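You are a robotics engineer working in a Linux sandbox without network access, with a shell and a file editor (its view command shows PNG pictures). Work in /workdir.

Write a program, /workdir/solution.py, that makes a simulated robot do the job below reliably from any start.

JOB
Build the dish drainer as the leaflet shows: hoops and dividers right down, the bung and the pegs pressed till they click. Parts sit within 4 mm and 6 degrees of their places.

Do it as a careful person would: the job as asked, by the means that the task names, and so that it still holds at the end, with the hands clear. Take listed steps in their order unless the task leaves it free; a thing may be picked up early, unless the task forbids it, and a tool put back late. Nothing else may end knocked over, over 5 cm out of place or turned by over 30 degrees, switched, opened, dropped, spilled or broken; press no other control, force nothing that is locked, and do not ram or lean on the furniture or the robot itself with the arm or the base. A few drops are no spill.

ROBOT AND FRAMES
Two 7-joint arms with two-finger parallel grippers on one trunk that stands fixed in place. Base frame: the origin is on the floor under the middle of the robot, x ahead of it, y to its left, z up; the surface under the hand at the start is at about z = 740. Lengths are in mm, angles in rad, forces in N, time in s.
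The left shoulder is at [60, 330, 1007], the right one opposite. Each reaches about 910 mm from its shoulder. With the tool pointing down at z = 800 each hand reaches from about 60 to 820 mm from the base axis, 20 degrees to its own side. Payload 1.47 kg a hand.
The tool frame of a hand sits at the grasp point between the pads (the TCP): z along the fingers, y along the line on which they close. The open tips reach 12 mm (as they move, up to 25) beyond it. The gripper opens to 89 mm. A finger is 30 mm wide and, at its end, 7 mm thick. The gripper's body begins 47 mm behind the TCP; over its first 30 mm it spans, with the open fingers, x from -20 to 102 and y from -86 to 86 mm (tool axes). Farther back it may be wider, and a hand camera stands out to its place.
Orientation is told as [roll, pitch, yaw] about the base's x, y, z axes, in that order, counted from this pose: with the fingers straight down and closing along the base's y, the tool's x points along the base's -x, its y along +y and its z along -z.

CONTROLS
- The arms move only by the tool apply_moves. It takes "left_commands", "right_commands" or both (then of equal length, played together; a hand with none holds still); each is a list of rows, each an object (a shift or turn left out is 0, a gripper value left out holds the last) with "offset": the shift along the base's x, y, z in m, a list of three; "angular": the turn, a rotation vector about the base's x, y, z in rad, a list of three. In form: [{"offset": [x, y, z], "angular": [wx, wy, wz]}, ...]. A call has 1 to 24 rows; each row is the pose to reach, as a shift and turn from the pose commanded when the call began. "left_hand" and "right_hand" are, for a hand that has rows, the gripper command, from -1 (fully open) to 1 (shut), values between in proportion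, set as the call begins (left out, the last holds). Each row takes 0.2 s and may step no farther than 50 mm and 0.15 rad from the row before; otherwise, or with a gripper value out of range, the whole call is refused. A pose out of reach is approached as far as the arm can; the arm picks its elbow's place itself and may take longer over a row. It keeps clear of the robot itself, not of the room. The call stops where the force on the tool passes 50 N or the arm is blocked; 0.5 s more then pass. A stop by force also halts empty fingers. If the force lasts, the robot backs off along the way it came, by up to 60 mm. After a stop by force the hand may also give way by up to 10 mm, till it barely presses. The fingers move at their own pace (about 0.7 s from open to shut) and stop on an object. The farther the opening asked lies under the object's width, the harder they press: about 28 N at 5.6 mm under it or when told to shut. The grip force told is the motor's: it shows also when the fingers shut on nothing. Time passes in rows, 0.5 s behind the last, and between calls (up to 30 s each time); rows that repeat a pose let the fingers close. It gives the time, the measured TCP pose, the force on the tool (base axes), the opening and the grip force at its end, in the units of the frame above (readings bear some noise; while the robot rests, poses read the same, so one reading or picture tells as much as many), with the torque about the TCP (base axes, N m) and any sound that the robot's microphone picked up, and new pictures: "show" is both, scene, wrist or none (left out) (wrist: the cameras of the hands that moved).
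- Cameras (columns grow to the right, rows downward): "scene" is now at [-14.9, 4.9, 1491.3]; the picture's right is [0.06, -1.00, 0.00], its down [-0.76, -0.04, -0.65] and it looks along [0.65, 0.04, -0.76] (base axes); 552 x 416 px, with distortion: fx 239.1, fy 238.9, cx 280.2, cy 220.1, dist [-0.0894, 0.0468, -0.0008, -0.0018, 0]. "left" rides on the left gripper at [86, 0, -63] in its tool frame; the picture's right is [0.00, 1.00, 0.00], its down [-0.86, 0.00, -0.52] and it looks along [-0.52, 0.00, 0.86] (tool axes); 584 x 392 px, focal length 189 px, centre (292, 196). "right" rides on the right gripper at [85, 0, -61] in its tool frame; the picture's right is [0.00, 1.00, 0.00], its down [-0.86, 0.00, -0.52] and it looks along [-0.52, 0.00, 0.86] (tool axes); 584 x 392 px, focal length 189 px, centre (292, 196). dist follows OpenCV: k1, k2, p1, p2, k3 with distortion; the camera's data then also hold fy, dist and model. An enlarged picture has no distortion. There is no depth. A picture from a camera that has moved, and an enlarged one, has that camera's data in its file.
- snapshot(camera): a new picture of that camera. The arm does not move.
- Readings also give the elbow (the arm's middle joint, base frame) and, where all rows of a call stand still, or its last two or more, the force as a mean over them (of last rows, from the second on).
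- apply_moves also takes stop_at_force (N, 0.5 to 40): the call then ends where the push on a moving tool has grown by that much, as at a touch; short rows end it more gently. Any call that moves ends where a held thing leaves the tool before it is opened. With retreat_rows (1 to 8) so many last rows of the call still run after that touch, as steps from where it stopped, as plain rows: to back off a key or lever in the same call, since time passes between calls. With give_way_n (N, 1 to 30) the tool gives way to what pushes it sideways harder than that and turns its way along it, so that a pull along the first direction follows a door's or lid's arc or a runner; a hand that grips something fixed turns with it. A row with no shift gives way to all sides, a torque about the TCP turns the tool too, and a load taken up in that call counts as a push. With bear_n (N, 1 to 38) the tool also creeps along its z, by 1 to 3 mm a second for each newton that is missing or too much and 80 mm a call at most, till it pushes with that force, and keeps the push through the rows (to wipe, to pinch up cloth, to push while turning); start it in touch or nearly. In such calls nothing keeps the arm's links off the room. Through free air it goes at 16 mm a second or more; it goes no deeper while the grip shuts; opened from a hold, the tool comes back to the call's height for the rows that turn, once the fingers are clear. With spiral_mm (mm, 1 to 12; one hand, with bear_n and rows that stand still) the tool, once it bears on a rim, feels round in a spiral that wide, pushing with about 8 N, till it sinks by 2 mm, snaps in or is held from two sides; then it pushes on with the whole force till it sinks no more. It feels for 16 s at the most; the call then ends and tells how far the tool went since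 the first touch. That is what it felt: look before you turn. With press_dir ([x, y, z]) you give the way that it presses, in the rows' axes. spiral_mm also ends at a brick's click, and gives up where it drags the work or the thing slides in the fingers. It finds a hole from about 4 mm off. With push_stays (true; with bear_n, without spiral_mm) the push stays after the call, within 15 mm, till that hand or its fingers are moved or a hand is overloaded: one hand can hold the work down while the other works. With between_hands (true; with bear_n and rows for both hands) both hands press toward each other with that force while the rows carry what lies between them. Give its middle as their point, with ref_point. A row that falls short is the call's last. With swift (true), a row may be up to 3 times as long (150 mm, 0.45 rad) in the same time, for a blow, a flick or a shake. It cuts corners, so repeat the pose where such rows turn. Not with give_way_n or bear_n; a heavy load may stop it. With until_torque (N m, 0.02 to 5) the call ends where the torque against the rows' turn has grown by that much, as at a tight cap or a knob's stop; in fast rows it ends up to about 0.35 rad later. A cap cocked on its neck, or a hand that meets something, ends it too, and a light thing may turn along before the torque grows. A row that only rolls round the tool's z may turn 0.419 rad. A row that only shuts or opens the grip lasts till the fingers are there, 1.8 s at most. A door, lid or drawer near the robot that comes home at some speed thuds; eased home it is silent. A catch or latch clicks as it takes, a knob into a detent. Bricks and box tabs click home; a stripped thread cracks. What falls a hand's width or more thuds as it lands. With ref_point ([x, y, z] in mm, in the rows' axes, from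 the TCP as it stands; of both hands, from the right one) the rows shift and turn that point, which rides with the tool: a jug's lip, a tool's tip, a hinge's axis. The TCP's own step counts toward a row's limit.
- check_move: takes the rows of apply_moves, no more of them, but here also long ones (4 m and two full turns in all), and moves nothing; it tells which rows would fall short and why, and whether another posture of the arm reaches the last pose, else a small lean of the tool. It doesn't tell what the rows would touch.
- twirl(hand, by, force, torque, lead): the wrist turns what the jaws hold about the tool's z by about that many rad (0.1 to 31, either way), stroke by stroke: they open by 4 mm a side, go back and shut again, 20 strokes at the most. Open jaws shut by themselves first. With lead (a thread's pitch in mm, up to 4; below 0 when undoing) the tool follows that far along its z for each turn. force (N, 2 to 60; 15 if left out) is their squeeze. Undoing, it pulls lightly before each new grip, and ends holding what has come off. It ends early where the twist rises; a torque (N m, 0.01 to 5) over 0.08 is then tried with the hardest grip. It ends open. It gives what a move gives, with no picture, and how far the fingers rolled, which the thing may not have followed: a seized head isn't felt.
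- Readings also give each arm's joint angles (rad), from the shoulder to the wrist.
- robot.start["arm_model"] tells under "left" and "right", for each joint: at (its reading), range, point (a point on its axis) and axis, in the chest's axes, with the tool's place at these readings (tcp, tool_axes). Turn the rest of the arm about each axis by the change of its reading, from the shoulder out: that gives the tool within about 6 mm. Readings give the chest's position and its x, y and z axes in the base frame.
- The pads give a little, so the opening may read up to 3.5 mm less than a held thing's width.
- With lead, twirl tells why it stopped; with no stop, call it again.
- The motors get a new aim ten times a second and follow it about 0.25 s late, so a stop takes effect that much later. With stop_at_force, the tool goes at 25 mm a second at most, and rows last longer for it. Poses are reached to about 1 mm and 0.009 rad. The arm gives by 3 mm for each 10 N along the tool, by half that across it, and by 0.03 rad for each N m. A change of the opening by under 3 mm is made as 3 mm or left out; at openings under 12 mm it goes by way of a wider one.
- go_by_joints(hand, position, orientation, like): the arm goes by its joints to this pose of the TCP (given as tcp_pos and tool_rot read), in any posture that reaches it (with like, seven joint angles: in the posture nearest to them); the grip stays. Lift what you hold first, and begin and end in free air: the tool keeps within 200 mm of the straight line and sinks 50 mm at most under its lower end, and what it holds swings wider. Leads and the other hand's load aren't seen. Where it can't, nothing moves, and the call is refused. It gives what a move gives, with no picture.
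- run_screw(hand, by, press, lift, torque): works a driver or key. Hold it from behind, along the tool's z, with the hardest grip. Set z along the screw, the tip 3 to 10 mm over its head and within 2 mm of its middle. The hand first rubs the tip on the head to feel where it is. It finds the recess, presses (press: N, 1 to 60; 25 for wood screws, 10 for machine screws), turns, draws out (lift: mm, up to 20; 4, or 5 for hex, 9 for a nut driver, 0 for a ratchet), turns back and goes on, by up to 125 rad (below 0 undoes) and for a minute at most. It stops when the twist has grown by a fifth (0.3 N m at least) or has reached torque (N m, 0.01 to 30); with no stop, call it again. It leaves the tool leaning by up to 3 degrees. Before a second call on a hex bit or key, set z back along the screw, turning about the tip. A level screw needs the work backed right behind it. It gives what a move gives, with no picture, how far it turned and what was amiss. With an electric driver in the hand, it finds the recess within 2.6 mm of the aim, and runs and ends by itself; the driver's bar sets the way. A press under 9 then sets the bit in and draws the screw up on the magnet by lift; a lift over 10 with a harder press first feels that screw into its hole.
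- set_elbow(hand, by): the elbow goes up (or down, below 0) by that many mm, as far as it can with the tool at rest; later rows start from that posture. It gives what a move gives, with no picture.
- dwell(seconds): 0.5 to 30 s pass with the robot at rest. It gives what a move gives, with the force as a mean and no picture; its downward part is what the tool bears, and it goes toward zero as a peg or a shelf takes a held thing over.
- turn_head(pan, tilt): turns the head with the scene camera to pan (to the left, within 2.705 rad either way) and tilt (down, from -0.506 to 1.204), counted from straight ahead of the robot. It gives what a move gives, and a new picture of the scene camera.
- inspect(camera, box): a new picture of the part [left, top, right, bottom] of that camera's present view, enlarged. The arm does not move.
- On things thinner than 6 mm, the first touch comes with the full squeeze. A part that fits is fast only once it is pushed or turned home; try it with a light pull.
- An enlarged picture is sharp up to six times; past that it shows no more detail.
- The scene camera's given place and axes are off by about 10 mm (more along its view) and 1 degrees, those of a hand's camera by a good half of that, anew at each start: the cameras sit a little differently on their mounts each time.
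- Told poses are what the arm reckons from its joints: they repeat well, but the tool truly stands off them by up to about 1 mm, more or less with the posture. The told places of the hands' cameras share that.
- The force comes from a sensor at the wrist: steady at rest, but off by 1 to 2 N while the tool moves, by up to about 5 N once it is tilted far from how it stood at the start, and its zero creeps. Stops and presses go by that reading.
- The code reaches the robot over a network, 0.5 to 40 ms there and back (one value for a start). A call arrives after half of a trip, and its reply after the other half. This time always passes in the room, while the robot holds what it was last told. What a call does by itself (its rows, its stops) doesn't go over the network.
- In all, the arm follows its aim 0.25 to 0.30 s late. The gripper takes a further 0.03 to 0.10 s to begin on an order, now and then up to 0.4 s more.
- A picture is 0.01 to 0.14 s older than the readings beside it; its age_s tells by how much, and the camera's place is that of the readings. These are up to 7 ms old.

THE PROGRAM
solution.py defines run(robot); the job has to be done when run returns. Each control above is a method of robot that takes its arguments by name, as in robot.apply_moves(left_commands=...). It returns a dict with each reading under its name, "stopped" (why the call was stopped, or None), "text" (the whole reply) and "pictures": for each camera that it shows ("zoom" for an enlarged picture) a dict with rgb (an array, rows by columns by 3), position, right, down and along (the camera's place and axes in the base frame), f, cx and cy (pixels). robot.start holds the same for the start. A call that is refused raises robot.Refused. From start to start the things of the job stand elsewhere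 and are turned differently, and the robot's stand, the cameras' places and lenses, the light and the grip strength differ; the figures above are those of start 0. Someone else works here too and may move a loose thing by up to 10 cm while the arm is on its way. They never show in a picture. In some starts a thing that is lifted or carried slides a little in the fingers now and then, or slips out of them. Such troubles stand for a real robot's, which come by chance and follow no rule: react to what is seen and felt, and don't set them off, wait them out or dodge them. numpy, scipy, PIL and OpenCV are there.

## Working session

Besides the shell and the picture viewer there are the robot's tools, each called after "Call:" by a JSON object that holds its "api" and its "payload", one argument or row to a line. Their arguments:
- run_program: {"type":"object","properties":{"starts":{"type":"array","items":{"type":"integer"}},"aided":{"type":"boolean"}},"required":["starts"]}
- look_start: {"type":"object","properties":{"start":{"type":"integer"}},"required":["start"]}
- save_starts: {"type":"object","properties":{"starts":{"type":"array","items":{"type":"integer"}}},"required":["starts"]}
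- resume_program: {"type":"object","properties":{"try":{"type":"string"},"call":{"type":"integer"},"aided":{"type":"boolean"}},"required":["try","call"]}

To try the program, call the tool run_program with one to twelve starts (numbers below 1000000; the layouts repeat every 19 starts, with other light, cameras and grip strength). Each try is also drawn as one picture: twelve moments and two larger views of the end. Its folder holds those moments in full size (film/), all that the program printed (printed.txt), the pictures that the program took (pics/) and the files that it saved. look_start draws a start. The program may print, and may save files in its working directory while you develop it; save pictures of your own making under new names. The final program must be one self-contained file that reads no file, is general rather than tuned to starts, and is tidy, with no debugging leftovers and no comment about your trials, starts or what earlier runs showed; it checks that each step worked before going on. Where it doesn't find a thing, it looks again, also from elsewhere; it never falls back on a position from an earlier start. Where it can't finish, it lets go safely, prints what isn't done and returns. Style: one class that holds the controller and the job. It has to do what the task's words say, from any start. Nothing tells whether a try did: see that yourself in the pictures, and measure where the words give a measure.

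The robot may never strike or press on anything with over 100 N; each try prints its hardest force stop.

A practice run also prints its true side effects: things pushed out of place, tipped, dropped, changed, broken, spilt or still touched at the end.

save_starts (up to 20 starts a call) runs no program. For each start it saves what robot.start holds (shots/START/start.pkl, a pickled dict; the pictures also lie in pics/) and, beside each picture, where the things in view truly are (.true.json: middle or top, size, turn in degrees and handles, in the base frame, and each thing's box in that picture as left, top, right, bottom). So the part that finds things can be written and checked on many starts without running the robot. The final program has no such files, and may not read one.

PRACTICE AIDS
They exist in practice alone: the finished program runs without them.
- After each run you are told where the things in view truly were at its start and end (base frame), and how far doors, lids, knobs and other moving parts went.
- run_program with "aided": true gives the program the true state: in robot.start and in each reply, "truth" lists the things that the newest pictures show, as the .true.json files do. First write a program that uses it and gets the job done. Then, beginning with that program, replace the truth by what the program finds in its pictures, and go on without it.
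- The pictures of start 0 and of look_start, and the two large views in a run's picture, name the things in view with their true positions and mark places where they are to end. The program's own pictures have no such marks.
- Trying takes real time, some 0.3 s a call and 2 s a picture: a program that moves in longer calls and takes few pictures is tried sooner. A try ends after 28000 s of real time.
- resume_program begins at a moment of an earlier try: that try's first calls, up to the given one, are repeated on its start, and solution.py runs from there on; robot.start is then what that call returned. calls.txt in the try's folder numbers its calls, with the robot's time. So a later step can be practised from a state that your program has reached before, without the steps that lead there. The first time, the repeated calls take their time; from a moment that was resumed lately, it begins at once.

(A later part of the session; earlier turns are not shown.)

```bash
cd /workdir/dev; cat src/a_geometry.py
```

```text
"""Builds the dish drainer in the leaflet's order: bung, hoops, caddy, dividers, pegs.

Parts are found by fitting their outlines to the pictures. Poses are 4 x 4 matrices in mm. A part's frame
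sits in the middle of its foot, z up and x across its flat side; the base's frame sits on its deck.
"""
from itertools import product
from types import SimpleNamespace as Item

import cv2
import numpy as np
from scipy.spatial.transform import Rotation

X, Y, Z = np.eye(3)
SIDE = {"left": 1, "right": -1}
OTHER = {"left": "right", "right": "left"}
TABLE_LEVEL = 740.0
DOWN = np.diag([-1.0, 1.0, -1.0, 1.0])


# ---------------------------------------------------------------- poses

def shift(*offset):
    pose = np.eye(4)
    pose[:3, 3] = np.hstack(offset)
    return pose


def turn(vector):
    pose = np.eye(4)
    pose[:3, :3] = cv2.Rodrigues(np.asarray(vector, float))[0]
    return pose


def turn_between(start, end):
    return Rotation.from_matrix(end[:3, :3] @ start[:3, :3].T).as_rotvec()


def apply(pose, points):
    return points @ pose[:3, :3].T + pose[:3, 3]


def inverse(pose):
    return np.linalg.inv(pose)


def norm(vectors):
    return np.linalg.norm(vectors, axis=-1)


def unit(vectors):
    return vectors / (norm(vectors)[..., None] + 1e-9)


def dot(a, b):
    return (a * b).sum(-1)


def wrap(angle):
    return (angle + np.pi) % (2 * np.pi) - np.pi


def ramp(value, low, high):
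    return np.clip((value - low) / (high - low), 0, 1)


def swing(start, end):
    """The shortest turn, as a vector, that takes one direction to another."""
    axis = np.cross(start, end)
    return unit(axis) * np.arctan2(norm(axis), start @ end)


def frame_of(y_axis, z_axis):
    pose = np.eye(4)
    pose[:3, :3] = np.c_[np.cross(y_axis, z_axis), y_axis, z_axis]
    return pose


def upright(pose, position):
    """A level pose at a position, with the heading of the given one."""
    return shift(position) @ turn(Z * np.arctan2(pose[1, 0], pose[0, 0]))


def slant(pose):
    """How far a tool leans from pointing straight down."""
    return np.arccos(np.clip(-pose[2, 2], -1, 1))


def tool_pose(position, heading, tilt=0.0):
    """Fingers down and leaning toward the heading by tilt; the camera is on the heading's side."""
    return shift(position) @ turn(Z * (heading + np.pi)) @ DOWN @ turn(Y * tilt)


def among(item, items):
    return any(item is other for other in items)


def without(items, *left_out):
    return [item for item in items if not among(item, left_out)]


# ---------------------------------------------------------------- shapes

def ring(radius, height=0.0):
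    angles = np.linspace(0, 2 * np.pi, 24, endpoint=False)
    return np.c_[radius * np.cos(angles), radius * np.sin(angles), np.full(24, height)]


def lathe(*profile):
    return np.concatenate([ring(radius, height) for radius, height in profile])


def box(x, y, z):
    """Low and high corner; a single number is a half width."""
    return np.array([span if np.ndim(span) else (-span, span) for span in (x, y, z)], float).T


def corners(bounds):
    return np.array(list(product(*bounds.T)))


def skin(boxes, step=7.0):
    """Points on the faces of boxes."""
    points = []
    for low, high in boxes:
        axes = [np.linspace(a, b, int((b - a) / step) + 2) for a, b in zip(low, high)]
        grid = np.stack(np.meshgrid(*axes), -1).reshape(-1, 3)
        points.append(grid[((grid == low) | (grid == high)).any(1)])
    return np.concatenate(points)


def hoop_solids():
    bend = [apply(shift(0, 20, 67.3) @ turn(X * angle), ring(5.9) + 25 * Y) for angle in np.linspace(0, np.pi / 2, 5)]
    half = [lathe((3.5, 0), (5.9, 4)) + 45 * Y] + bend
    rings = half + [points * (1, -1, 1) for points in half[::-1]]
    return [np.r_[a, b] for a, b in zip(rings, rings[1:])]


def shape(colour, solids, boxes, marks=(), **more):
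    """Convex solids give the outline, marks are dark openings, boxes stand in for the bulk."""
    bulk = np.array(boxes)
    middle = (bulk[:, 0].min(0) + bulk[:, 1].max(0)) / 2
    return Item(colour=colour, solids=solids, marks=list(marks), boxes=bulk, skin=skin(bulk), middle=middle, **more)


HOOP_PLACES = [(-118 + 34 * k, 42) for k in range(5)]
PEG_PLACES = [(-118 + 64 * k, -70) for k in range(4)]
DRAIN_PLACE = (122, -70)
BASE_HEIGHT = 22.0
BOARD_HEIGHT = 12.0

SHAPES = {
    "base": shape(
        "dark",
        [ring(6.25) + (x, y + side, 0) for x, y in HOOP_PLACES for side in (-45, 45)]
        + [lathe((4.15, 0), (4.15, 12)) + (x, y, 0) for x, y in PEG_PLACES] + [ring(9.15) + (*DRAIN_PLACE, 0)],
        [box(150, 110, (-BASE_HEIGHT, 0)), box((67, 133), (-16, 100), (0, 13))]
        + [box(x, 110, (0, 7)) for x in ((-150, -146), (146, 150))]
        + [box(150, y, (0, 7)) for y in ((-110, -106), (106, 110))]
        + [box(3, 3, (0, 11)) + (x, y, 0) for x, y in PEG_PLACES]),
    "bung": shape(
        "dark", [lathe((8, 0), (9, 1.5), (9, 10)), lathe((15, 10), (15, 14)), lathe((8, 14), (8, 28), (6, 30))],
        [box(14, 14, (0, 14)), box(8, 8, (14, 30))], round=True, height=30),
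    "hoop": shape(
        "teal", hoop_solids(),
        [box(6, (-51, -39), (0, 78)), box(6, (39, 51), (0, 78)), box(6, 46, (78, 98))], round=False, height=98),
    "caddy": shape(
        "dark", [corners(box(27.2, 52.1, (0, 80)))], [box(27.2, 52.1, (0, 80))],
        marks=[corners(box(24.7, 49.6, (80, 80)))], round=False, height=80),
    "divider": shape(
        "orange", [np.r_[corners(box(2, 23.5, (0, 76))), corners(box(2, 13, (76, 96)))]],
        [box(2, 23.5, (0, 84)), box(2, 18, (84, 96))], round=False, height=96),
    "peg": shape(
        "yellow", [lathe((9.7, 0), (9.7, 11.3), (7.4, 20.8)), lathe((7.4, 20.8), (7.4, 97.5), (4, 103))],
        [box(9.5, 9.5, (0, 18)), box(7.4, 7.4, (18, 103))], round=True, height=103),
    "rack": shape(None, [], [box(22, (-58, -32), (0, 24)), box(22, (32, 58), (0, 24))]),
    "holder": shape(None, [], [box(7, 29, (0, 16))]),
    "leaflet": shape(None, [], [box((0, 4), 230, (0, 290))]),
    "board": shape(None, [], [box(165, 420, (0, BOARD_HEIGHT))]),
    "table": shape(None, [], [box((-400, 370), 600, (-10, 0))]),
    "walls": shape(None, [], [box((-400, 370), (600, 620), (0, 400)), box((370, 390), 600, (0, 400))]),
}


def thing(kind, pose, stray=False):
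    """A stray part is one that has left the place where the kit had it."""
    return Item(kind=kind, shape=SHAPES[kind], pose=pose, stray=stray)


def middle_of(part):
    return apply(part.pose, part.shape.middle)


def foot_level(part):
    return apply(part.pose, np.concatenate(part.shape.solids))[:, 2].min()


def bulk_of(things):
    return np.concatenate([apply(each.pose, each.shape.skin) for each in things])


# ---------------------------------------------------------------- arm and gripper

def shoulder(hand):
    return np.array([60.0, 330.0 * SIDE[hand], 1007.0])


def joint_angles(hand, poses):
    """Elbow-up joint angles for tool poses, and by how much (rad) each stays within comfortable limits."""
    poses = np.reshape(poses, (-1, 4, 4))
    tool_x, tool_z = poses[:, :3, 0], poses[:, :3, 2]
    flange = poses[:, :3, 3] - 247 * tool_z - shoulder(hand)
    upper, fore = np.hypot(52.5, 293), np.hypot(77.5, 342.5)
    crank = -unit(flange - dot(flange, tool_z)[:, None] * tool_z)
    for _ in range(20):
        wrist = flange + 76 * crank
        out = unit(wrist * (1, 1, 0))
        bend = np.arccos(np.clip((dot(wrist, wrist) - upper ** 2 - fore ** 2) / (2 * upper * fore), -1, 1))
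        lean = np.arctan2(dot(wrist, out), wrist[:, 2]) - np.arctan2(fore * np.sin(bend), upper + fore * np.cos(bend))
        q2, q4 = lean - 0.1773, bend + 0.3998
        forearm = out * np.sin(q2 + q4)[:, None] + Z * np.cos(q2 + q4)[:, None]
        change = -unit(forearm - dot(forearm, tool_z)[:, None] * tool_z) - crank
        crank = unit(crank + 0.7 * change)
    across = np.cross(Z, out)
    q1 = np.arctan2(out[:, 1], out[:, 0])
    q5 = np.arctan2(dot(tool_z, across), dot(tool_z, np.cross(across, forearm)))
    q6 = np.arccos(np.clip(dot(forearm, tool_z), -1, 1))
    q7 = np.arctan2(-dot(tool_x, np.cross(tool_z, crank)), -dot(tool_x, crank))
    side = -SIDE[hand]
    angles = np.c_[side * q1, q2, 0 * q1, q4, side * q5, q6, side * q7]
    ease = np.min([q4 - 0.72, 2.95 - q4, 2.0 - abs(q5), q6 - 0.25, 2.85 - abs(q7)], axis=0)
    return angles, np.where(norm(change) < 0.01, ease, -1.0)


def finger_reach(gap):
    """How far the fingertips stand out beyond the tool point."""
    return np.sqrt(55 ** 2 - (gap / 2 - 9) ** 2) - 30.5


def gripper_boxes(gap):
    """The four boxes of the fingers, then those of the linkage, the body and the camera."""
    tip, half = finger_reach(gap), gap / 2
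    sided = [(15, (half, half + 6.5), (tip - 17, tip)),
             (15, (half, half + 11.5), (tip - 38, tip - 17)),
             (17, (half, half + 20), (tip - 50, tip - 38)),
             (18, (max(half - 15, 0), max(half + 38, 50)), (-62, tip - 50))]
    boxes = [box(x, sorted(side * np.array(y)), z) for x, y, z in sided for side in (-1, 1)]
    return np.array(boxes + [box(28, 52, (-75, -47)), box(40, 52, (-250, -75)), box((-62, -38), 22, (-150, -65)),
                             box((70, 110), 20, (-90, -47)), box((28, 90), 10, (-105, -75))])


def clearance(pose, boxes, points):
    """The least distance from boxes at a pose to any of the points."""
    local = apply(inverse(pose), points)
    local = local[((local > boxes[:, 0].min(0) - 40) & (local < boxes[:, 1].max(0) + 40)).all(1)][:, None]
    outside = np.maximum(np.maximum(boxes[:, 0] - local, local - boxes[:, 1]), 0)
    return norm(outside).min(initial=40.0)


def room_among(things, points):
    """How near points come to any of the things, taken a little wider than they are."""
    return min(clearance(each.pose, each.shape.boxes + box(2.5, 2.5, 0), points) for each in things)


def lowest(pose, boxes):
    up = pose[2, :3]
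    return pose[2, 3] + np.minimum(boxes[:, 0] * up, boxes[:, 1] * up).sum(1).min()


def glide(hand, start, end):
    """Poses one row apart on a straight line, eased at both ends, turning the way the wrist can."""
    def split(pose):
        lean = swing(-Z, pose[:3, 2])
        camera = turn(-lean)[:3, :3] @ pose[:3, 0]
        out = pose[:3, 3] - 247 * pose[:3, 2] - shoulder(hand)
        bearing = np.arctan2(out[1], out[0])
        return np.r_[pose[:3, 3], lean, bearing + wrap(np.arctan2(camera[1], camera[0]) - bearing)]

    a, b = split(start), split(end)
    change = b - a
    rows = int(max(norm(change[:3]) / 42, (norm(change[3:6]) + abs(change[6])) / 0.125)) + 1
    speed = np.convolve(np.ones(rows), np.ones(3 if rows > 1 else 1))
    states = a + np.outer(np.cumsum(speed) / speed.sum(), change)
    return [shift(state[:3]) @ turn(state[3:6]) @ tool_pose(0 * Z, state[6]) for state in states]
```

```bash
cd /workdir/dev; cat src/b_vision.py
```

```text
# ---------------------------------------------------------------- pictures

def project(view, points):
    local = apply(inverse(view.pose), points)
    return view.f * local[..., :2] / np.maximum(local[..., 2:], 1.0) + view.centre


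def depths(view, points):
    return (points - view.pose[:3, 3]) @ view.pose[:3, 2]


def onto_level(view, pixels, height):
    """Where the rays through pixels meet a level plane."""
    rays = np.c_[(pixels - view.centre) / view.f, np.ones(len(pixels))] @ view.pose[:3, :3].T
    return view.pose[:3, 3] + rays * ((height - view.pose[2, 3]) / np.minimum(rays[:, 2:], -1e-3))


def sample(image, pixels):
    pixels = (pixels - 0.5).astype(np.float32)
    return cv2.remap(image, pixels[..., 0], pixels[..., 1], cv2.INTER_LINEAR, borderMode=cv2.BORDER_REPLICATE)


def in_picture(view, pixels):
    return ((pixels > 3) & (pixels < np.array(view.image.shape[1::-1]) - 3)).all(-1)


def stitch(pictures):
    """Joins enlarged pictures of one camera, given from left to right, into one."""
    f = min(picture["f"] for picture in pictures)
    centres = np.array([(picture["cx"], picture["cy"]) for picture in pictures])
    scales = np.array([[f / picture["f"]] for picture in pictures])
    lows = -centres * scales
    highs = lows + scales * [picture["rgb"].shape[1::-1] for picture in pictures]
    centre = -np.array([lows[0, 0], lows[:, 1].max()])
    size = int(highs[-1, 0] + centre[0]), int(highs[:, 1].min() + centre[1])
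    rgb = np.zeros((size[1], size[0], 3), np.uint8)
    for picture, low, (scale,) in zip(pictures, lows + centre, scales):
        placing = np.c_[scale * np.eye(2), low + (scale - 1) / 2]
        left = max(int(low[0]), 0)
        rgb[:, left:] = cv2.warpAffine(picture["rgb"], placing, size, borderMode=cv2.BORDER_REPLICATE)[:, left:]
    return dict(pictures[0], rgb=rgb, f=f, cx=centre[0], cy=centre[1])


def white_of(rgb):
    """The colour of the bright surfaces in a picture."""
    pixels = cv2.blur(rgb, (3, 3))[::3, ::3].reshape(-1, 3).astype(float)
    brightness = pixels.mean(1)
    low, high = np.percentile(brightness, (85, 97))
    return np.median(pixels[(brightness >= low) & (brightness <= high)], 0)


def likeness(colour, rgb, lenient=False):
    """From 0 to 1, how much white-balanced pixels look like a part of that colour; if lenient, even a pale one.

    Ratios of the channels hold in the shade, their differences under glare.
    """
    red, green, blue = np.moveaxis(rgb, -1, 0)

    def ratio(a, b):
        return np.log((a + 0.02) / (b + 0.02))

    if colour == "teal":
        return ramp(ratio(np.minimum(green, blue), red), 0.05, 0.45)
    if colour == "orange":
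        shaded = ramp(ratio(red, green), 0.1 if lenient else 0.4, 0.62)
        return np.maximum(shaded, ramp(red - 2 * green + blue, 0.08, 0.2))
    if colour == "yellow":
        shaded = ramp(ratio(green, blue), 0.35 if lenient else 0.5, 0.9)
        return np.maximum(shaded, ramp(green - blue, 0.17, 0.3)) * ramp(ratio(green, red), -0.6, -0.45)
    return ramp(-rgb.mean(-1), -0.62, -0.42) * ramp(-abs(ratio(red, blue) + 0.08), -0.42, -0.28)


def outline(view, solids, spacing):
    """Points on the common outline of convex solids, and the outward normals there in the picture."""
    points, normals, sides = [], [], []
    for solid in solids:
        pixels = project(view, solid)
        order = cv2.convexHull(pixels.astype(np.float32), returnPoints=False)[:, 0]
        following = np.roll(order, -1)
        edges = pixels[following] - pixels[order]
        outward = unit(edges[:, ::-1] * (1, -1))
        lengths = np.r_[0, np.cumsum(norm(edges))]
        along = np.linspace(0, lengths[-1], int(lengths[-1] / spacing) + 4, endpoint=False) + 1e-6
        edge = np.clip(np.searchsorted(lengths, along + lengths[-1] / len(along) / 2) - 1, 0, len(order) - 1)
        share = (along + lengths[-1] / len(along) / 2 - lengths[edge]) / (np.diff(lengths)[edge] + 1e-9)
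        points.append(solid[order[edge]] + share[:, None] * (solid[following[edge]] - solid[order[edge]]))
        normals.append(outward[edge])
        sides.append(np.c_[outward, -dot(outward, pixels[order])])
    points, normals = np.concatenate(points), np.concatenate(normals)
    beyond = np.c_[project(view, points) + 0.3 * normals, np.ones(len(points))] @ np.concatenate(sides).T
    firsts = np.cumsum([0] + [len(each) for each in sides[:-1]])
    bare = (np.maximum.reduceat(beyond, firsts, axis=1) > 0).all(1)
    return points[bare], normals[bare]


def hidden(view, points, colour, others):
    """Which points are covered by other things, or lie in front of one of their own colour."""
    covered = np.zeros(len(points), bool)
    for other in others + view.robot:
        into = inverse(other.pose)
        eye = apply(into, view.pose[:3, 3])
        rays = (apply(into, points) - eye)[:, None] + 1e-9
        margin = 0.0 if other.kind == "base" else 0.8
        low = (other.shape.boxes[:, 0] - margin - eye) / rays
        high = (other.shape.boxes[:, 1] + margin - eye) / rays
        enter, leave = np.minimum(low, high).max(-1), np.maximum(low, high).min(-1)
        alike = other.shape.colour == colour and other.kind != "base"
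        covered |= ((enter < leave) & (enter > 0) & (enter < (np.inf if alike else 0.998))).any(1)
    return covered


def sight(view, part, others, reach):
    """Looks for the part's edges within reach (mm) of where its pose puts them."""
    colour = part.shape.colour
    pixels_per_mm = view.f / norm(middle_of(part) - view.pose[:3, 3])
    spacing = max(2.5, 2.0 * pixels_per_mm)
    seen = Item(view=view, part=part, total=1, shown=0,
                local=np.zeros((0, 3)), normals=np.zeros((0, 2)), edges=np.zeros((0, 2)))
    solids = [apply(part.pose, solid) for solid in part.shape.solids]
    solids = [solid for solid in solids if depths(view, solid).min() > 20]
    if not solids:
        return seen
    points, normals = outline(view, solids, spacing)
    if part.shape.marks and apply(inverse(part.pose), view.pose[:3, 3])[2] > part.shape.height + 10:
        # The edge of an opening counts only where it can't be mistaken for the outline.
        inner, inward = outline(view, [apply(part.pose, mark) for mark in part.shape.marks], spacing)
        apart = norm(project(view, inner)[:, None] - project(view, points)).min(1) > 7 * pixels_per_mm
        points, normals = np.r_[points, inner[apart]], np.r_[normals, inward[apart]]
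    pixels = project(view, points)
    shown = in_picture(view, pixels) & ~hidden(view, points, colour, without(others, part))
    seen.total, seen.shown = len(points), int(shown.sum())
    if not seen.shown:
        return seen
    points, normals, pixels = points[shown], normals[shown], pixels[shown]
    span = max(1.5, reach * pixels_per_mm)
    steps = np.arange(-int(2 * span) - 7, int(2 * span) + 8) / 2
    spots = pixels[:, None] + normals[:, None] * steps[:, None]
    strips = sample(view.image, spots)
    inner, outer = strips[:, :-6], strips[:, 6:]
    if colour == "dark":
        contrast = np.log((outer.mean(-1) + 0.1) / (inner.mean(-1) + 0.1)) / 0.6 * (inner.mean(-1) < 0.75)
    else:
        contrast = likeness(colour, inner, True) - likeness(colour, outer, True)
    if part.shape.marks:
        # A grey wall may be lighter than a shadow, and a step with a further one behind it is only its rim.
        behind = sample(view.image, spots[:, 6:] + normals[:, None] * 3.0 * pixels_per_mm)
        contrast = np.maximum(contrast * ramp((outer - behind).mean(-1), -0.3, -0.12), -0.7 * contrast)
    slope = norm(strips[:, 4:-2] - strips[:, 2:-4]) ** 2
    steps = steps[3:-3]
    merit = (contrast > 0.3) * np.minimum(contrast, 1) * slope ** 0.25 * np.exp(-(steps / span) ** 2)
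    best = merit[:, 4:-4].argmax(1) + 4
    rows = np.arange(len(best))
    around = best[:, None] + np.arange(-3, 4)
    weights = slope[rows[:, None], around] + 1e-9
    offsets = dot(weights, steps[around]) / weights.sum(1)
    found = merit[rows, best] > 0
    seen.local = apply(inverse(part.pose), points[found])
    seen.normals, seen.edges = normals[found], (pixels + normals * offsets[:, None])[found]
    return seen


def misfit(seen):
    """Per edge: its distance from the outline (mm), that distance's noise and gradient, and the outline point."""
    points = apply(seen.part.pose, seen.local)
    local = apply(inverse(seen.view.pose), points)
    mm_per_pixel = local[:, 2] / seen.view.f
    error = dot(project(seen.view, points) - seen.edges, seen.normals) * mm_per_pixel
    gradient = np.c_[seen.normals, -dot(seen.normals, local[:, :2]) / local[:, 2]] @ seen.view.pose[:3, :3].T
    return error, np.hypot(0.15, 0.3 * mm_per_pixel), gradient, points


def agreeing(seen):
    """How many edges lie on the outline."""
    error, noise = misfit(seen)[:2]
    return int((abs(error) < 0.3 + 2.5 * noise).sum())


def freedom(members, frame, sigma):
    """Lets things or views move together in a frame (None: each in its own), held back by sigma (mm, rad)."""
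    return Item(members=members, frame=frame, sigma=np.array(sigma, float), moved=np.zeros(6))


def adjust(sightings, freedoms, slack):
    """Moves what is free so that the outlines meet the edges; errors beyond slack (mm) count less."""
    hold = np.concatenate([each.sigma for each in freedoms]) ** -2.0
    for _ in range(3):
        matrix = np.diag(hold)
        pull = -hold * np.concatenate([each.moved for each in freedoms])
        for seen in sightings:
            error, noise, gradient, points = misfit(seen)
            levers = np.zeros((len(error), len(freedoms), 6))
            for (k, free), (member, sign) in product(enumerate(freedoms), ((seen.part, 1), (seen.view, -1))):
                if among(member, free.members):
                    frame = member.pose if free.frame is None else free.frame
                    along = gradient @ frame[:3, :3]
                    levers[:, k] = sign * np.c_[along, np.cross(apply(inverse(frame), points), along)]
            levers = levers.reshape(len(error), len(hold))
            weight = 1 / (4 * noise ** 2) / (1 + (error / (slack + noise)) ** 2)
            # Blur makes a whole outline look a little too wide or too narrow; that share is left out.
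            swell = np.clip(weight @ error / (weight.sum() + 16), -noise, noise)
            matrix += levers.T @ (levers * weight[:, None])
            pull -= levers.T @ ((error - swell) * weight)
        for free, step in zip(freedoms, np.linalg.solve(matrix, pull).reshape(-1, 6)):
            free.moved += step
            motion = shift(step[:3]) @ turn(step[3:])
            for member in free.members:
                frame = member.pose if free.frame is None else free.frame
                member.pose = frame @ motion @ inverse(frame) @ member.pose


def fit(views, parts, freedoms, others, reach=8.0):
    """Fits the parts to the views, from coarse to fine, and returns the last sightings."""
    while True:
        sightings = [sight(view, part, parts + without(others, *parts), reach) for view in views for part in parts]
        adjust(sightings, freedoms, reach / 5)
        if reach < 1.0:
            return sightings
        reach *= 0.62


def best_fit(views, parts, freedoms, others, nudges, reach=6.0):
    """Fits anew from each nudge of the first part, and keeps the best fit; the first nudge is preferred."""
    members = [member for free in freedoms for member in free.members]
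    start, trials = [member.pose for member in members], []
    for nudge in nudges:
        for member, pose in zip(members, start):
            member.pose = nudge @ pose if member is parts[0] else pose
        for free in freedoms:
            free.moved = np.zeros(6)
        sightings = fit(views, parts, freedoms, others, reach)
        own = [seen for seen in sightings if seen.part is parts[0]]
        merit = sum(agreeing(seen) - 0.6 * seen.shown for seen in own) + 4 * (not trials)
        trials.append((merit, sightings, [member.pose for member in members]))
    _, sightings, poses = max(trials, key=lambda trial: trial[0])
    for member, pose in zip(members, poses):
        member.pose = pose
    return sightings


def support(sightings, part, view=None):
    """The share of the part's uncovered outline that the pictures bear out; less if little of it shows."""
    own = [seen for seen in sightings if seen.part is part and (view is None or seen.view is view)]
    return sum(map(agreeing, own)) / max(sum(seen.shown for seen in own), 0.15 * max(seen.total for seen in own), 1)


def colour_map(view, kind, known):
    """How much each pixel looks like that kind of thing; one half where a look-alike or the robot is known to be."""
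    colour = SHAPES[kind].colour
    if kind == "base":
        grey = view.image.mean(-1) + 0.1
        size = int(30 * view.f / (view.pose[2, 3] - TABLE_LEVEL)) | 1
        result = ramp(cv2.morphologyEx(grey, cv2.MORPH_CLOSE, np.ones((size, size))) / grey, 1.15, 1.5)
    else:
        result = likeness(colour, view.image)
    result = np.ascontiguousarray(result, np.float32)
    for other in [each for each in known if each.shape.colour == colour or each.kind == "leaflet"] + view.robot:
        for solid in other.shape.solids or [corners(bounds) for bounds in other.shape.boxes]:
            points = apply(other.pose, solid)
            if depths(view, points).min() > 10:
                hull = cv2.convexHull(project(view, points).astype(np.int32))
                cv2.fillConvexPoly(result, hull, 0.5)
                cv2.polylines(result, [hull], True, 0.5, int(np.clip(4 * view.f / depths(view, points).mean(), 3, 15)))
    return result


def patches(view, colours, level, least):
    """Where the patches of a colour map that are wider than least (mm) would lie on a level, the largest first."""
    scale = view.f / (view.pose[2, 3] - level)
    solid = cv2.medianBlur((colours > 0.55).astype(np.uint8), 5)
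    solid = cv2.morphologyEx(solid, cv2.MORPH_OPEN, np.ones((int(least * scale) + 1,) * 2))
    _, _, stats, centres = cv2.connectedComponentsWithStats(solid)
    areas = stats[1:, cv2.CC_STAT_AREA] / scale ** 2
    return onto_level(view, centres[1:], level)[np.argsort(-areas)[:(areas > 16 * least).sum()]]


def likely_poses(views, maps, form, centre, count=6):
    """Unlike poses near centre at which a shape lies on its colour in all views, found by trial and refinement."""
    chance = np.random.default_rng(0)
    pairs = np.concatenate([chance.choice(solid, (int(np.ptp(solid, axis=0).max() * 2), 2)) for solid in form.solids])
    pairs = chance.choice(pairs, 60)
    core = pairs[:, 0] + chance.uniform(0, 1, (60, 1)) * (pairs[:, 1] - pairs[:, 0]) - form.middle
    distances = []
    for view, colours in zip(views, maps):
        shown, possible = (cv2.distanceTransform((colours < level).astype(np.uint8), cv2.DIST_L2, 3)
                           * norm(centre - view.pose[:3, 3]) / view.f for level in (0.6, 0.4))
        distances.append(np.sqrt(1 + np.minimum(shown, possible + 1.5 + shown / 20)).astype(np.float32))

    def costs_of(places, turns):
        points = places[:, None] + core @ Rotation.from_rotvec(turns).as_matrix().transpose(0, 2, 1)
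        costs = np.maximum(TABLE_LEVEL - points[..., 2].min(1), 0) / 10
        for view, distance in zip(views, distances):
            pixels = project(view, points)
            offsets = (pixels - pixels.mean(1)[:, None]) * depths(view, places)[:, None, None] / view.f
            # Seen edge on, a shape would fit anywhere on its colour; the more it covers, the better.
            cover = abs(np.linalg.det(offsets.transpose(0, 2, 1) @ offsets / len(core))) ** 0.125
            costs += sample(distance, pixels).mean(1) - 0.1 * cover
        return costs

    places = centre + chance.uniform(-1, 1, (2500, 3)) * (60, 60, 30)
    turns = Rotation.random(2500, chance).as_rotvec()
    costs = costs_of(places, turns)
    for step in np.geomspace(16, 0.4, 110):
        new_places = places + chance.normal(0, step, places.shape)
        nudges = Rotation.from_rotvec(chance.normal(0, step / norm(core).max(), turns.shape))
        new_turns = (nudges * Rotation.from_rotvec(turns)).as_rotvec()
        new_costs = costs_of(new_places, new_turns)
        better = new_costs < costs
        places[better], turns[better], costs[better] = new_places[better], new_turns[better], new_costs[better]
        kept = np.argsort(costs)[:int(0.97 * len(costs))]
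        places, turns, costs = places[kept], turns[kept], costs[kept]
    poses = []
    for place, vector in zip(places, turns):
        pose = shift(place) @ turn(vector) @ shift(-form.middle)
        axes = [2] if form.round else [0, 2]
        if not any(norm(apply(other, form.middle) - place) < 6 and abs(dot(other.T, pose.T)[axes]).min() > 0.97
                   for other in poses):
            poses.append(pose)
    return poses[:count]


def search(view, maps, group, attitudes, centre, span, step=2.0):
    """Slides the outline of a group of things, in each attitude, over a level square round centre.

    The group's poses count from its middle. Returns the best score and pose for each attitude.
    """
    traces = []
    for attitude in attitudes:
        marks = []
        for each in group:
            pose = shift(centre) @ attitude @ each.pose
            points, normals = outline(view, [apply(pose, solid) for solid in each.shape.solids], 2 * step * view.f
                                      / norm(centre - view.pose[:3, 3]))
            scale = view.f / norm(points - view.pose[:3, 3])[:, None]
            pair = [onto_level(view, project(view, points) + mm * scale * normals, centre[2]) for mm in (-2.0, 3.5)]
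            marks.append([np.rint((side - centre)[:, :2] / step).astype(int) for side in pair])
        traces.append(marks)
    slide = int(span / step)
    extent = min(max(abs(side).max() for marks in traces for pair in marks for side in pair), 250)
    line = np.arange(-extent - slide, extent + slide + 1) * step
    pixels = project(view, centre + line[:, None, None] * X + line[None, :, None] * Y)
    windows = {}
    for kind, image in maps.items():
        patch = np.where(in_picture(view, pixels), sample(image, pixels), 0.5).astype(np.float32)
        patch = cv2.GaussianBlur(patch, (0, 0), 0.7)
        windows[kind] = np.lib.stride_tricks.sliding_window_view(patch, (2 * slide + 1,) * 2)
    results = []
    for attitude, marks in zip(attitudes, traces):
        scores = 0
        for each, pair in zip(group, marks):
            inside, outside = (windows[each.kind][tuple(np.clip(side + extent, 0, 2 * extent).T)].sum(0)
                               for side in pair)
            scores = scores + (inside - outside) / sum(len(pair[0]) for pair in marks)
        peaks = (scores == cv2.dilate(scores, np.ones((11, 11)))) & (scores > max(0.15, 0.5 * scores.max()))
        results += [(scores[i, j], shift(centre + np.array([i - slide, j - slide, 0]) * step) @ attitude)
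                    for i, j in np.argwhere(peaks)]
    return sorted(results, key=lambda result: -result[0])
```

```bash
cd /workdir/dev; sed -n 1,430p src/c_job.py
```

```text
# ---------------------------------------------------------------- the job

def pinch(point, width, along=None, across=None, spread=0.0, aside=0.0):
    """A place to take a part by: the pads close across it, or else any way round the line along it.

    spread: how far to either side of the point they find a hold on that line; aside: how far off their middle it is.
    """
    return Item(point=np.array(point, float), width=width, along=along, across=across, spread=spread, aside=aside)


def rod(point, width, along=Z, across=None):
    return pinch(point, width, along, across, 15.0)


def handling(top, depth, floor, lift, engaged, entry, hover, clicks=False):
    """How an upright part is handled, in mm.

    top: its pinch; depth: that pinch's place along the fingers; floor: the height that they must stay above.
    lift: the rise that frees the part from its stand. engaged, entry, hover: heights over its seat at which
    it is safely in, at which it is just clear, and from which the seat can be seen.
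    """
    return Item(pinch=top, width=top.width, depth=depth, floor=floor, lift=lift, engaged=engaged, entry=entry,
                hover=hover, clicks=clicks)


HANDLING = {
    "bung": handling(pinch(24 * Z, 16, Z), 12, 15.5, 36, 7.5, 13, 32, clicks=True),
    "hoop": handling(pinch(92.3 * Z, 11.8, Y), 12, 60, 40, 6, 19, 36),
    "caddy": handling(pinch(66 * Z, 54.4, across=X), 10, 40, 45, 6, 16, 26),
    "divider": handling(pinch(88 * Z, 4, across=X), 16, 79, 36, 30, 79, 88),
    "peg": handling(pinch(88 * Z, 14.8, Z), 6, 50, 52, 7.5, 15, 40, clicks=True),
}
# Where a part can be taken when it lies anyhow.
PINCHES = {
    "bung": [pinch(12 * Z, 30, Z, aside=aside) for aside in (0, -9, 9)],
    "hoop": [rod((0, y, z), 11.8) for y in (-45, 45) for z in (22, 36, 52)] + [rod(92.3 * Z, 11.8, Y)],
    "caddy": [pinch((0, y, z), 54.4, across=X) for y, z in ((0, 10), (0, 70), (-42, 30), (42, 30))]
    + [pinch((x, 0, 40), 80, across=Z) for x in (-20, 20)],
    "divider": [rod(z * Z, 47, across=Y) for z in (20, 38, 56)]
    + [pinch((0, y, z), 4, across=X) for y, z in ((0, 4), (0, 92), (-20, 25), (20, 25), (-20, 60), (20, 60))],
    "peg": [rod(z * Z, 14.8) for z in (38, 50, 62, 88)] + [pinch(5 * Z, 19.4, Z)],
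}
# What points up when a part rests on a table, the most useful way first.
RESTS = {"bung": [Z, unit(X + 0.65 * Z), unit(X - 0.5 * Z)], "hoop": [X], "caddy": [Z, Y, X], "divider": [X],
         "peg": [Z, X]}
TILTS = np.radians([0, 8, 15, -15, 22, 30, -30, 37, 44, -44])
STEEPEST = np.radians(50)
ATTITUDES = np.array([turn(vector) for vector in Rotation.random(2000, np.random.default_rng(0)).as_rotvec()])
CAMERA_MOUNT = shift(86, 0, -63) @ turn(-Y * 0.544) @ turn(Z * np.pi / 2)
WORK_MIDDLE = np.array([630.0, 40.0, 770.0])
SETBACKS = 16
STILL = {"offset": [0.0, 0.0, 0.0]}


def seats():
    """The places to fill, in the leaflet's order; those of the dividers count from the caddy."""
    places = [("bung", shift(DRAIN_PLACE, -10))] + [("hoop", shift(place, -16)) for place in HOOP_PLACES]
    places += [("caddy", shift(100, 42, 0))] + [("divider", shift(0, y, 4) @ turn(Z * np.pi / 2)) for y in (-17, 17)]
    places += [("peg", shift(place, 0)) for place in PEG_PLACES]
    return [Item(kind=kind, local=local, part=None) for kind, local in places]


def grasp_pose(kind, tilt):
    """The tool in the part's frame, closing across the part and leaning about the closing line."""
    way = HANDLING[kind]
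    room = (way.pinch.point[2] - way.floor - 15 * abs(np.sin(tilt))) / np.cos(tilt)
    return tool_pose(way.pinch.point, np.pi / 2, tilt) @ shift(-Z * max(way.depth, finger_reach(way.width) - room))


def approaches(part, hold):
    """Attitudes of the tool, in the part's frame, in which it can come down on a pinch."""
    down = -part.pose[2, :3]
    if hold.across is None:
        level = unit(np.cross(hold.along, down + 1e-3 * X))
        closings = [apply(turn(hold.along * roll), level) for roll in np.arange(-5, 6) * 0.28]
    else:
        closings = [hold.across]
    attitudes = [frame_of(closing, unit(down - closing * (closing @ down))) @ turn(Y * tilt)
                 for closing in closings if abs(closing @ down) < np.sin(STEEPEST)
                 for tilt in np.radians([0, -14, 14, -28, 28, -38, 38, -46, 46])]
    return [attitude for attitude in attitudes if slant(part.pose @ attitude) < STEEPEST]


def grasp_at(hold, attitude, overlap):
    """The tool in the part's frame, so deep that the pads reach overlap (mm) beyond a pinch."""
    askew = abs(attitude[:3, 2] @ hold.along) if hold.spread else 0.0
    bite = (overlap - hold.spread * askew) / max(np.sqrt(1 - askew ** 2), 0.7)
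    return shift(hold.point) @ attitude @ shift(hold.aside, 0, bite - finger_reach(hold.width))


def reach_costs(hand, poses, rise, margin=0.0):
    """How hard it is for the arm to come down on each of the tool poses from rise above; infinite if it can't."""
    low, low_ease = joint_angles(hand, poses)
    high, high_ease = joint_angles(hand, [shift(Z * rise) @ pose for pose in poses])
    costs = 30 * np.maximum(0, 1.1 - np.minimum(low[:, 3], high[:, 3])) + 4 * np.maximum(0, abs(low[:, 6]) - 2)
    return np.where(np.minimum(low_ease, high_ease) < margin, np.inf, costs)


def end_costs(hand, poses, rise, gap, points, floor, strict=True):
    """The reach costs, and those of coming close to any of the points or below a floor."""
    costs = reach_costs(hand, poses, rise, 0.0 if strict else -0.12)
    boxes = gripper_boxes(gap)
    points = points[norm(points[:, :2] - poses[0][:2, 3]) < 330]
    for k in np.flatnonzero(np.isfinite(costs)):
        room = min(clearance(shift(Z * rise * share) @ poses[k], boxes, points) for share in (0, 0.4, 1))
        free = lowest(poses[k], boxes) > floor and (room > 2 or not strict)
        costs[k] += 60 / max(room, 0.1) if free else np.inf
    return costs


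def like_turns(kind):
    """Turns about its own axis that leave a part as it is."""
    count = 24 if SHAPES[kind].round else 2
    return [turn(Z * 2 * np.pi * k / count) for k in range(count)]


def nearest_seating(seat, part):
    """The seat's pose, turned about its axis as near to the part's own turn as its shape allows."""
    local = inverse(seat) @ part.pose
    angle = np.arctan2(local[1, 0] - local[0, 1], local[0, 0] + local[1, 1])
    return seat @ turn(Z * (angle if part.shape.round else np.pi * np.round(angle / np.pi)))


def mishaps(kind):
    """Shifts and turns by which a part may stand off its seat, after the one that leaves it in place."""
    ways = [shift(Z * height) for height in range(0, int(HANDLING[kind].entry), 6)][:5]
    if kind == "caddy":
        on_rim = [shift(0, y, 6.5) @ turn(X * 0.125) for y in (3, 12)] + [shift(5, 0, 6.5) @ turn(-Y * 0.24)]
        ways += on_rim + [turn(Z * np.pi) @ way @ turn(Z * np.pi) for way in on_rim]
    return ways


def squared_up(hold, in_hand):
    """A part's pose in the hand once the pads have closed on a pinch and drawn it into line."""
    point = apply(in_hand, hold.point)
    axis = in_hand[:3, :3] @ (hold.along if hold.across is None else hold.across)
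    change = swing(axis, unit(axis * (1, 0, 1)) if hold.across is None else Y * np.sign(axis[1]))
    return shift(point * (1, 0, 1)) @ turn(change) @ shift(-point) @ in_hand


def resting_freedom(part):
    """A stray part has been seen from all sides; one in its stand may lean a little, any other rest on an edge."""
    if part.stray:
        return freedom([part], shift(middle_of(part)), (2, 2, 0.6, 0.015, 0.015, 0.05))
    if part.kind in ("hoop", "divider", "peg"):
        return freedom([part], part.pose, (8, 8, 0.4, 0.008, 0.04 if part.kind == "hoop" else 0.015, 0.1))
    return freedom([part], shift(middle_of(part)), (8, 8, 3, 0.05, 0.05, 0.2))


def stand_under(part):
    """The stand that an upright hoop or divider comes in, as a list of one or none."""
    pose = upright(part.pose, part.pose[:3, 3])
    return [thing(stand, pose) for kind, stand in (("hoop", "rack"), ("divider", "holder")) if kind == part.kind]


def within_reach(hand, pose):
    """The pose, drawn in toward the shoulder as far as the arm needs."""
    inward = unit((shoulder(hand) - pose[:3, 3]) * (1, 1, 0))
    options = [shift(inward * distance) @ pose for distance in range(0, 300, 6)]
    return options[int(np.argmax(joint_angles(hand, options)[1] > 0))]


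def raised(hand, pose, level):
    return pose if pose[2, 3] > level - 1 else within_reach(hand, shift(Z * (level - pose[2, 3])) @ pose)


def aloft(hand, pose):
    return raised(hand, pose, TABLE_LEVEL + 250)


def parking_pose(hand):
    return tool_pose((220, 385 * SIDE[hand], 1110), 0.0)


class DrainerJob:
    """Moves the arms, keeps track of the kit and builds the drainer. A step that fails raises RuntimeError."""

    def __init__(self, robot):
        self.robot = robot
        self.reading = robot.start
        self.cameras = dict(robot.start["pictures"])
        self.mounts = {"left": CAMERA_MOUNT, "right": CAMERA_MOUNT, "scene": np.eye(4)}
        self.tints = {}
        self.base = None
        self.seats = seats()
        self.loose = []
        self.fixtures = []
        self.ground = []
        self.last_seen = {}
        self.failed_grasps = []
        self.held = None
        self.clicked = False
        self.calibrated = False

    # ------------------------------------------------------------ state

    def tool(self, hand):
        pose = shift(self.reading[f"{hand}_tcp_pos"])
        pose[:3, :3] = Rotation.from_euler("xyz", self.reading[f"{hand}_tool_rot"]).as_matrix()
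        return pose @ DOWN

    def gap(self, hand):
        return self.reading[f"{hand}_finger_gap"]

    def force(self, hand):
        return np.array(self.reading[f"{hand}_wrist_force"])

    def fitted(self, *kinds):
        return [seat.part for seat in self.seats if seat.part and (seat.kind in kinds or not kinds)]

    def open_seats(self, kind):
        return [seat for seat in self.seats if seat.kind == kind and not seat.part]

    def seat_pose(self, seat):
        carrier = self.fitted("caddy")[0] if seat.kind == "divider" else self.base
        return carrier.pose @ seat.local

    def things(self):
        return [self.base] + self.fitted() + self.loose + self.fixtures

    def missing(self, kind):
        at_hand = self.loose + ([self.held.part] if self.held else [])
        return len(self.open_seats(kind)) - sum(part.kind == kind for part in at_hand)

    def forget(self, part):
        self.loose = without(self.loose, part)
        self.last_seen[part.kind] = middle_of(part)

    def board_level(self):
        return self.base.pose[2, 3] - BASE_HEIGHT

    def free_spot(self, *left_out):
        """A place on the bare table between the robot and the board."""
        spots = [apply(self.ground[0].pose, np.array([-270.0, y, 0.0])) for y in range(-300, 301, 30)]
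        points = bulk_of(without(self.things(), *left_out))
        return min(spots, key=lambda spot: abs(spot[1]) + 20 * max(0, 95 - norm(points - spot).min()))

    # ------------------------------------------------------------ motion

    def command(self, hand, rows, **options):
        self.reading = self.robot.apply_moves(**{f"{hand}_commands": rows}, **options)
        self.clicked |= "snap" in str(self.reading.get("heard"))
        held = self.held
        if held and held.hand == hand:
            held.part.pose = self.tool(hand) @ held.in_hand
            if self.gap(hand) < max(held.pinch.width - 3.4, 0.6):
                self.note_slip()
                raise RuntimeError(f"the {held.part.kind} slipped")
        return self.reading["stopped"]

    def note_slip(self):
        """A part that has slipped is gone, or else hangs in the fingers by a thinner place and must be laid down."""
        held, self.held = self.held, None
        self.command(held.hand, [STILL] * 3)
        if self.gap(held.hand) < 1.5:
            self.forget(held.part)
        else:
            held.pinch, held.seat = pinch(held.pinch.point, self.gap(held.hand)), None
            self.held = held

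    def follow(self, hand, poses, **options):
        """Sends the tool through poses, counted from where it truly is. Returns why it stopped, if it did."""
        for first in range(0, len(poses), 24):
            start = self.tool(hand)
            rows = [{"offset": ((pose[:3, 3] - start[:3, 3]) / 1000).tolist(),
                     "angular": turn_between(start, pose).tolist()} for pose in poses[first:first + 24]]
            stopped = self.command(hand, rows, **options)
            if stopped:
                return stopped
        return None

    def move(self, hand, pose):
        """A short straight move through free air."""
        stopped = self.follow(hand, glide(hand, self.tool(hand), pose))
        if stopped:
            raise RuntimeError(f"the {hand} hand was stopped: {stopped}")

    def feel(self, hand, pose, force, pace=5.0):
        """A slow straight move, by pace (mm) a row, that ends at a touch. Returns the way left."""
        start = self.tool(hand)
        change, swivel = pose[:3, 3] - start[:3, 3], turn_between(start, pose)
        rows = min(int(norm(change) / pace) + 1, 24)
        self.follow(hand, [shift(start[:3, 3] + change * share) @ turn(swivel * share) @ shift(-start[:3, 3]) @ start
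                           for share in np.arange(1, rows + 1) / rows], stop_at_force=force)
        return norm(pose[:3, 3] - self.tool(hand)[:3, 3])

    def fingers(self, hand, gap):
        if abs(self.gap(hand) - gap) > 2:
            self.command(hand, [STILL], **{f"{hand}_hand": float(np.clip(1 - 2 * gap / 89, -1, 1))})

    def route(self, hand, end):
        """Rows that rise as far as needed, cross over and come down at the end pose."""
        start, points = self.tool(hand), bulk_of(self.things()) if self.base else np.zeros((0, 3))
        bodies = [(np.eye(4), gripper_boxes(self.gap(hand)))]
        if self.held and self.held.hand == hand:
            bodies.append((self.held.in_hand, self.held.part.shape.boxes))

        def room(poses):
            return min(min(clearance(pose @ local, boxes, points), lowest(pose @ local, boxes) - TABLE_LEVEL - 12)
                       for pose in poses for local, boxes in bodies)

        near_ends = min(4.0, room([start, end]) - 1)
        for level in min(start[2, 3], end[2, 3]) + np.arange(0, 300, 15):
            high = [raised(hand, pose, level) for pose in (start, end)]
            across = glide(hand, *high)
            up = [] if high[0] is start else glide(hand, start, high[0]) + high[:1]
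            down = [] if high[1] is end else high[1:] + glide(hand, high[1], end)
            if room(high + across) >= 18 and room([start] + up + down) >= near_ends:
                return up + across + down
        raise RuntimeError(f"the {hand} hand has no free way")

    def travel(self, hand, end):
        start = self.tool(hand)
        if norm(end[:3, 3] - start[:3, 3]) > 3 or norm(turn_between(start, end)) > 0.03:
            stopped = self.follow(hand, self.route(hand, end) + [end, end])
            if stopped:
                raise RuntimeError(f"the {hand} hand was stopped: {stopped}")

    def parked(self, hand):
        return norm(self.tool(hand)[:3, 3] - parking_pose(hand)[:3, 3]) < 10

    def swing_over(self, hand, end):
        """Takes an empty hand high over a pose by its joints, into the elbow-up posture that the plans count on."""
        self.travel(hand, aloft(hand, self.tool(hand)))
        pose = aloft(hand, end)
        try:
            self.reading = self.robot.go_by_joints(
                hand=hand, position=pose[:3, 3].tolist(), like=joint_angles(hand, pose)[0][0].tolist(),
                orientation=Rotation.from_matrix((pose @ DOWN)[:3, :3]).as_euler("xyz").tolist())
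        except self.robot.Refused:
            self.travel(hand, pose)

    def approach(self, hand, end):
        """Brings an empty hand to a pose over the kit, with the other one out of the way."""
        self.park(*(other for other in SIDE if other != hand))
        if self.parked(hand) or abs(self.reading[f"{hand}_joint angles"][2]) > 1.0:
            self.swing_over(hand, end)
        self.travel(hand, end)

    def park(self, *hands):
        for hand in hands:
            if self.parked(hand):
                continue
            if self.held and self.held.hand == hand:
                attitude = shift(-self.tool(hand)[:3, 3]) @ self.tool(hand)
                self.travel(hand, shift(parking_pose(hand)[:3, 3]) @ attitude)
            else:
                self.swing_over(hand, parking_pose(hand))

    # ------------------------------------------------------------ looking

    def camera_pose(self, camera, picture):
        if camera in SIDE:
            return self.tool(camera) @ self.mounts[camera]
        pose = shift(picture["position"])
        pose[:3, :3] = Rotation.from_matrix(np.c_[picture["right"], picture["down"], picture["along"]]).as_matrix()
        return pose @ self.mounts[camera]

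    def view_of(self, camera, picture):
        white = white_of(picture["rgb"])
        tint = self.tints.setdefault(camera, white / white.mean())
        robot = []
        for hand in SIDE:
            tool, elbow = self.tool(hand), np.array(self.reading[f"{hand}_elbow"])
            forearm = apply(tool, -247 * Z) - elbow
            gripper = Item(colour="dark", solids=[], boxes=gripper_boxes(self.gap(hand))[:8 if hand == camera else None])
            arm = Item(colour=None, solids=[], boxes=box(50, 50, (0, norm(forearm)))[None])
            robot += [Item(kind="robot", pose=tool, shape=gripper),
                      Item(kind="robot", pose=shift(elbow) @ turn(swing(Z, forearm)), shape=arm)]
        return Item(camera=camera, pose=self.camera_pose(camera, picture), f=picture["f"], robot=robot,
                    centre=np.array([picture["cx"], picture["cy"]]),
                    image=(picture["rgb"] / (tint * white.mean())).astype(np.float32))

    def pixels_of(self, camera, points):
        """Where points lie in a camera's whole picture, and that picture's size."""
        whole = self.cameras[camera]
        frame = Item(pose=self.camera_pose(camera, whole), f=whole["f"], centre=np.array([whole["cx"], whole["cy"]]))
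        return project(frame, points), np.array(whole["rgb"].shape[1::-1])

    def enlarge(self, camera, middle, half, size):
        half = np.minimum(half, size / 2)
        middle = np.clip(middle, half, size - half)
        bounds = np.rint(np.r_[middle - half, middle + half]).astype(int).tolist()
        return self.robot.inspect(camera=camera, box=bounds)["pictures"]["zoom"]

    def look(self, camera, points, margin=15.0):
        """An enlarged view that just holds the points, with a margin (mm)."""
        pixels, size = self.pixels_of(camera, (points[:, None] + margin * np.r_[np.eye(3), -np.eye(3)]).reshape(-1, 3))
        low, high = np.clip(pixels.min(0), 0, size), np.clip(pixels.max(0), 0, size)
        half = size * max(((high - low) / size).max(), 1 / 6) / 2
        return self.view_of(camera, self.enlarge(camera, (low + high) / 2, half, size))

    def look_from(self, hand, place, heading, tilt, points):
        """A hand camera's view of points; the heading counts from the way that the arm reaches out."""
        out = place - shoulder(hand)
        self.approach(hand, within_reach(hand, tool_pose(place, np.arctan2(out[1], out[0]) + heading, tilt)))
        return self.look(hand, points, 10.0)

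    def overview(self):
        """The whole work area with the arms out of the way, joined from three enlarged pictures."""
        self.park(*SIDE)
        middle, size = self.pixels_of("scene", WORK_MIDDLE)
        half = self.cameras["scene"]["f"] * 0.26 * size / size[1]
        tiles = [self.enlarge("scene", middle + (k * 1.2 * half[0], 0), half, size) for k in (-1, 0, 1)]
        return self.view_of("scene", stitch(tiles))

    def wide_views(self, overview):
        """The overview, and after it, for as long as more are asked for, each hand's view from high up."""
        yield overview
        for hand in SIDE:
            middle = WORK_MIDDLE + 130 * SIDE[hand] * Y
            yield self.look_from(hand, middle + (-110, 0, 260), 0.0, 0.3, middle + corners(box(170, 300, 1)))

    # ------------------------------------------------------------ the base

    def base_points(self):
        return apply(self.base.pose, corners(box(130, 95, (0, 12))))

    def base_freedom(self, play):
        return freedom([self.base] + self.fitted(), self.base.pose, (play, play, 0.2, 0.001, 0.001, play / 120))

    def base_marks(self):
        """What sits tight on the base and so tells its place."""
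        return [self.base] + self.fitted("bung", "peg")

    def search_base(self, view, centres, span, turns):
        """Sets the base, with all that is on it, where the view shows it best."""
        riders = [self.base] + self.fitted()
        group = [thing(each.kind, inverse(self.base.pose) @ each.pose) for each in riders]
        maps = {each.kind: colour_map(view, each.kind, []) for each in group}
```

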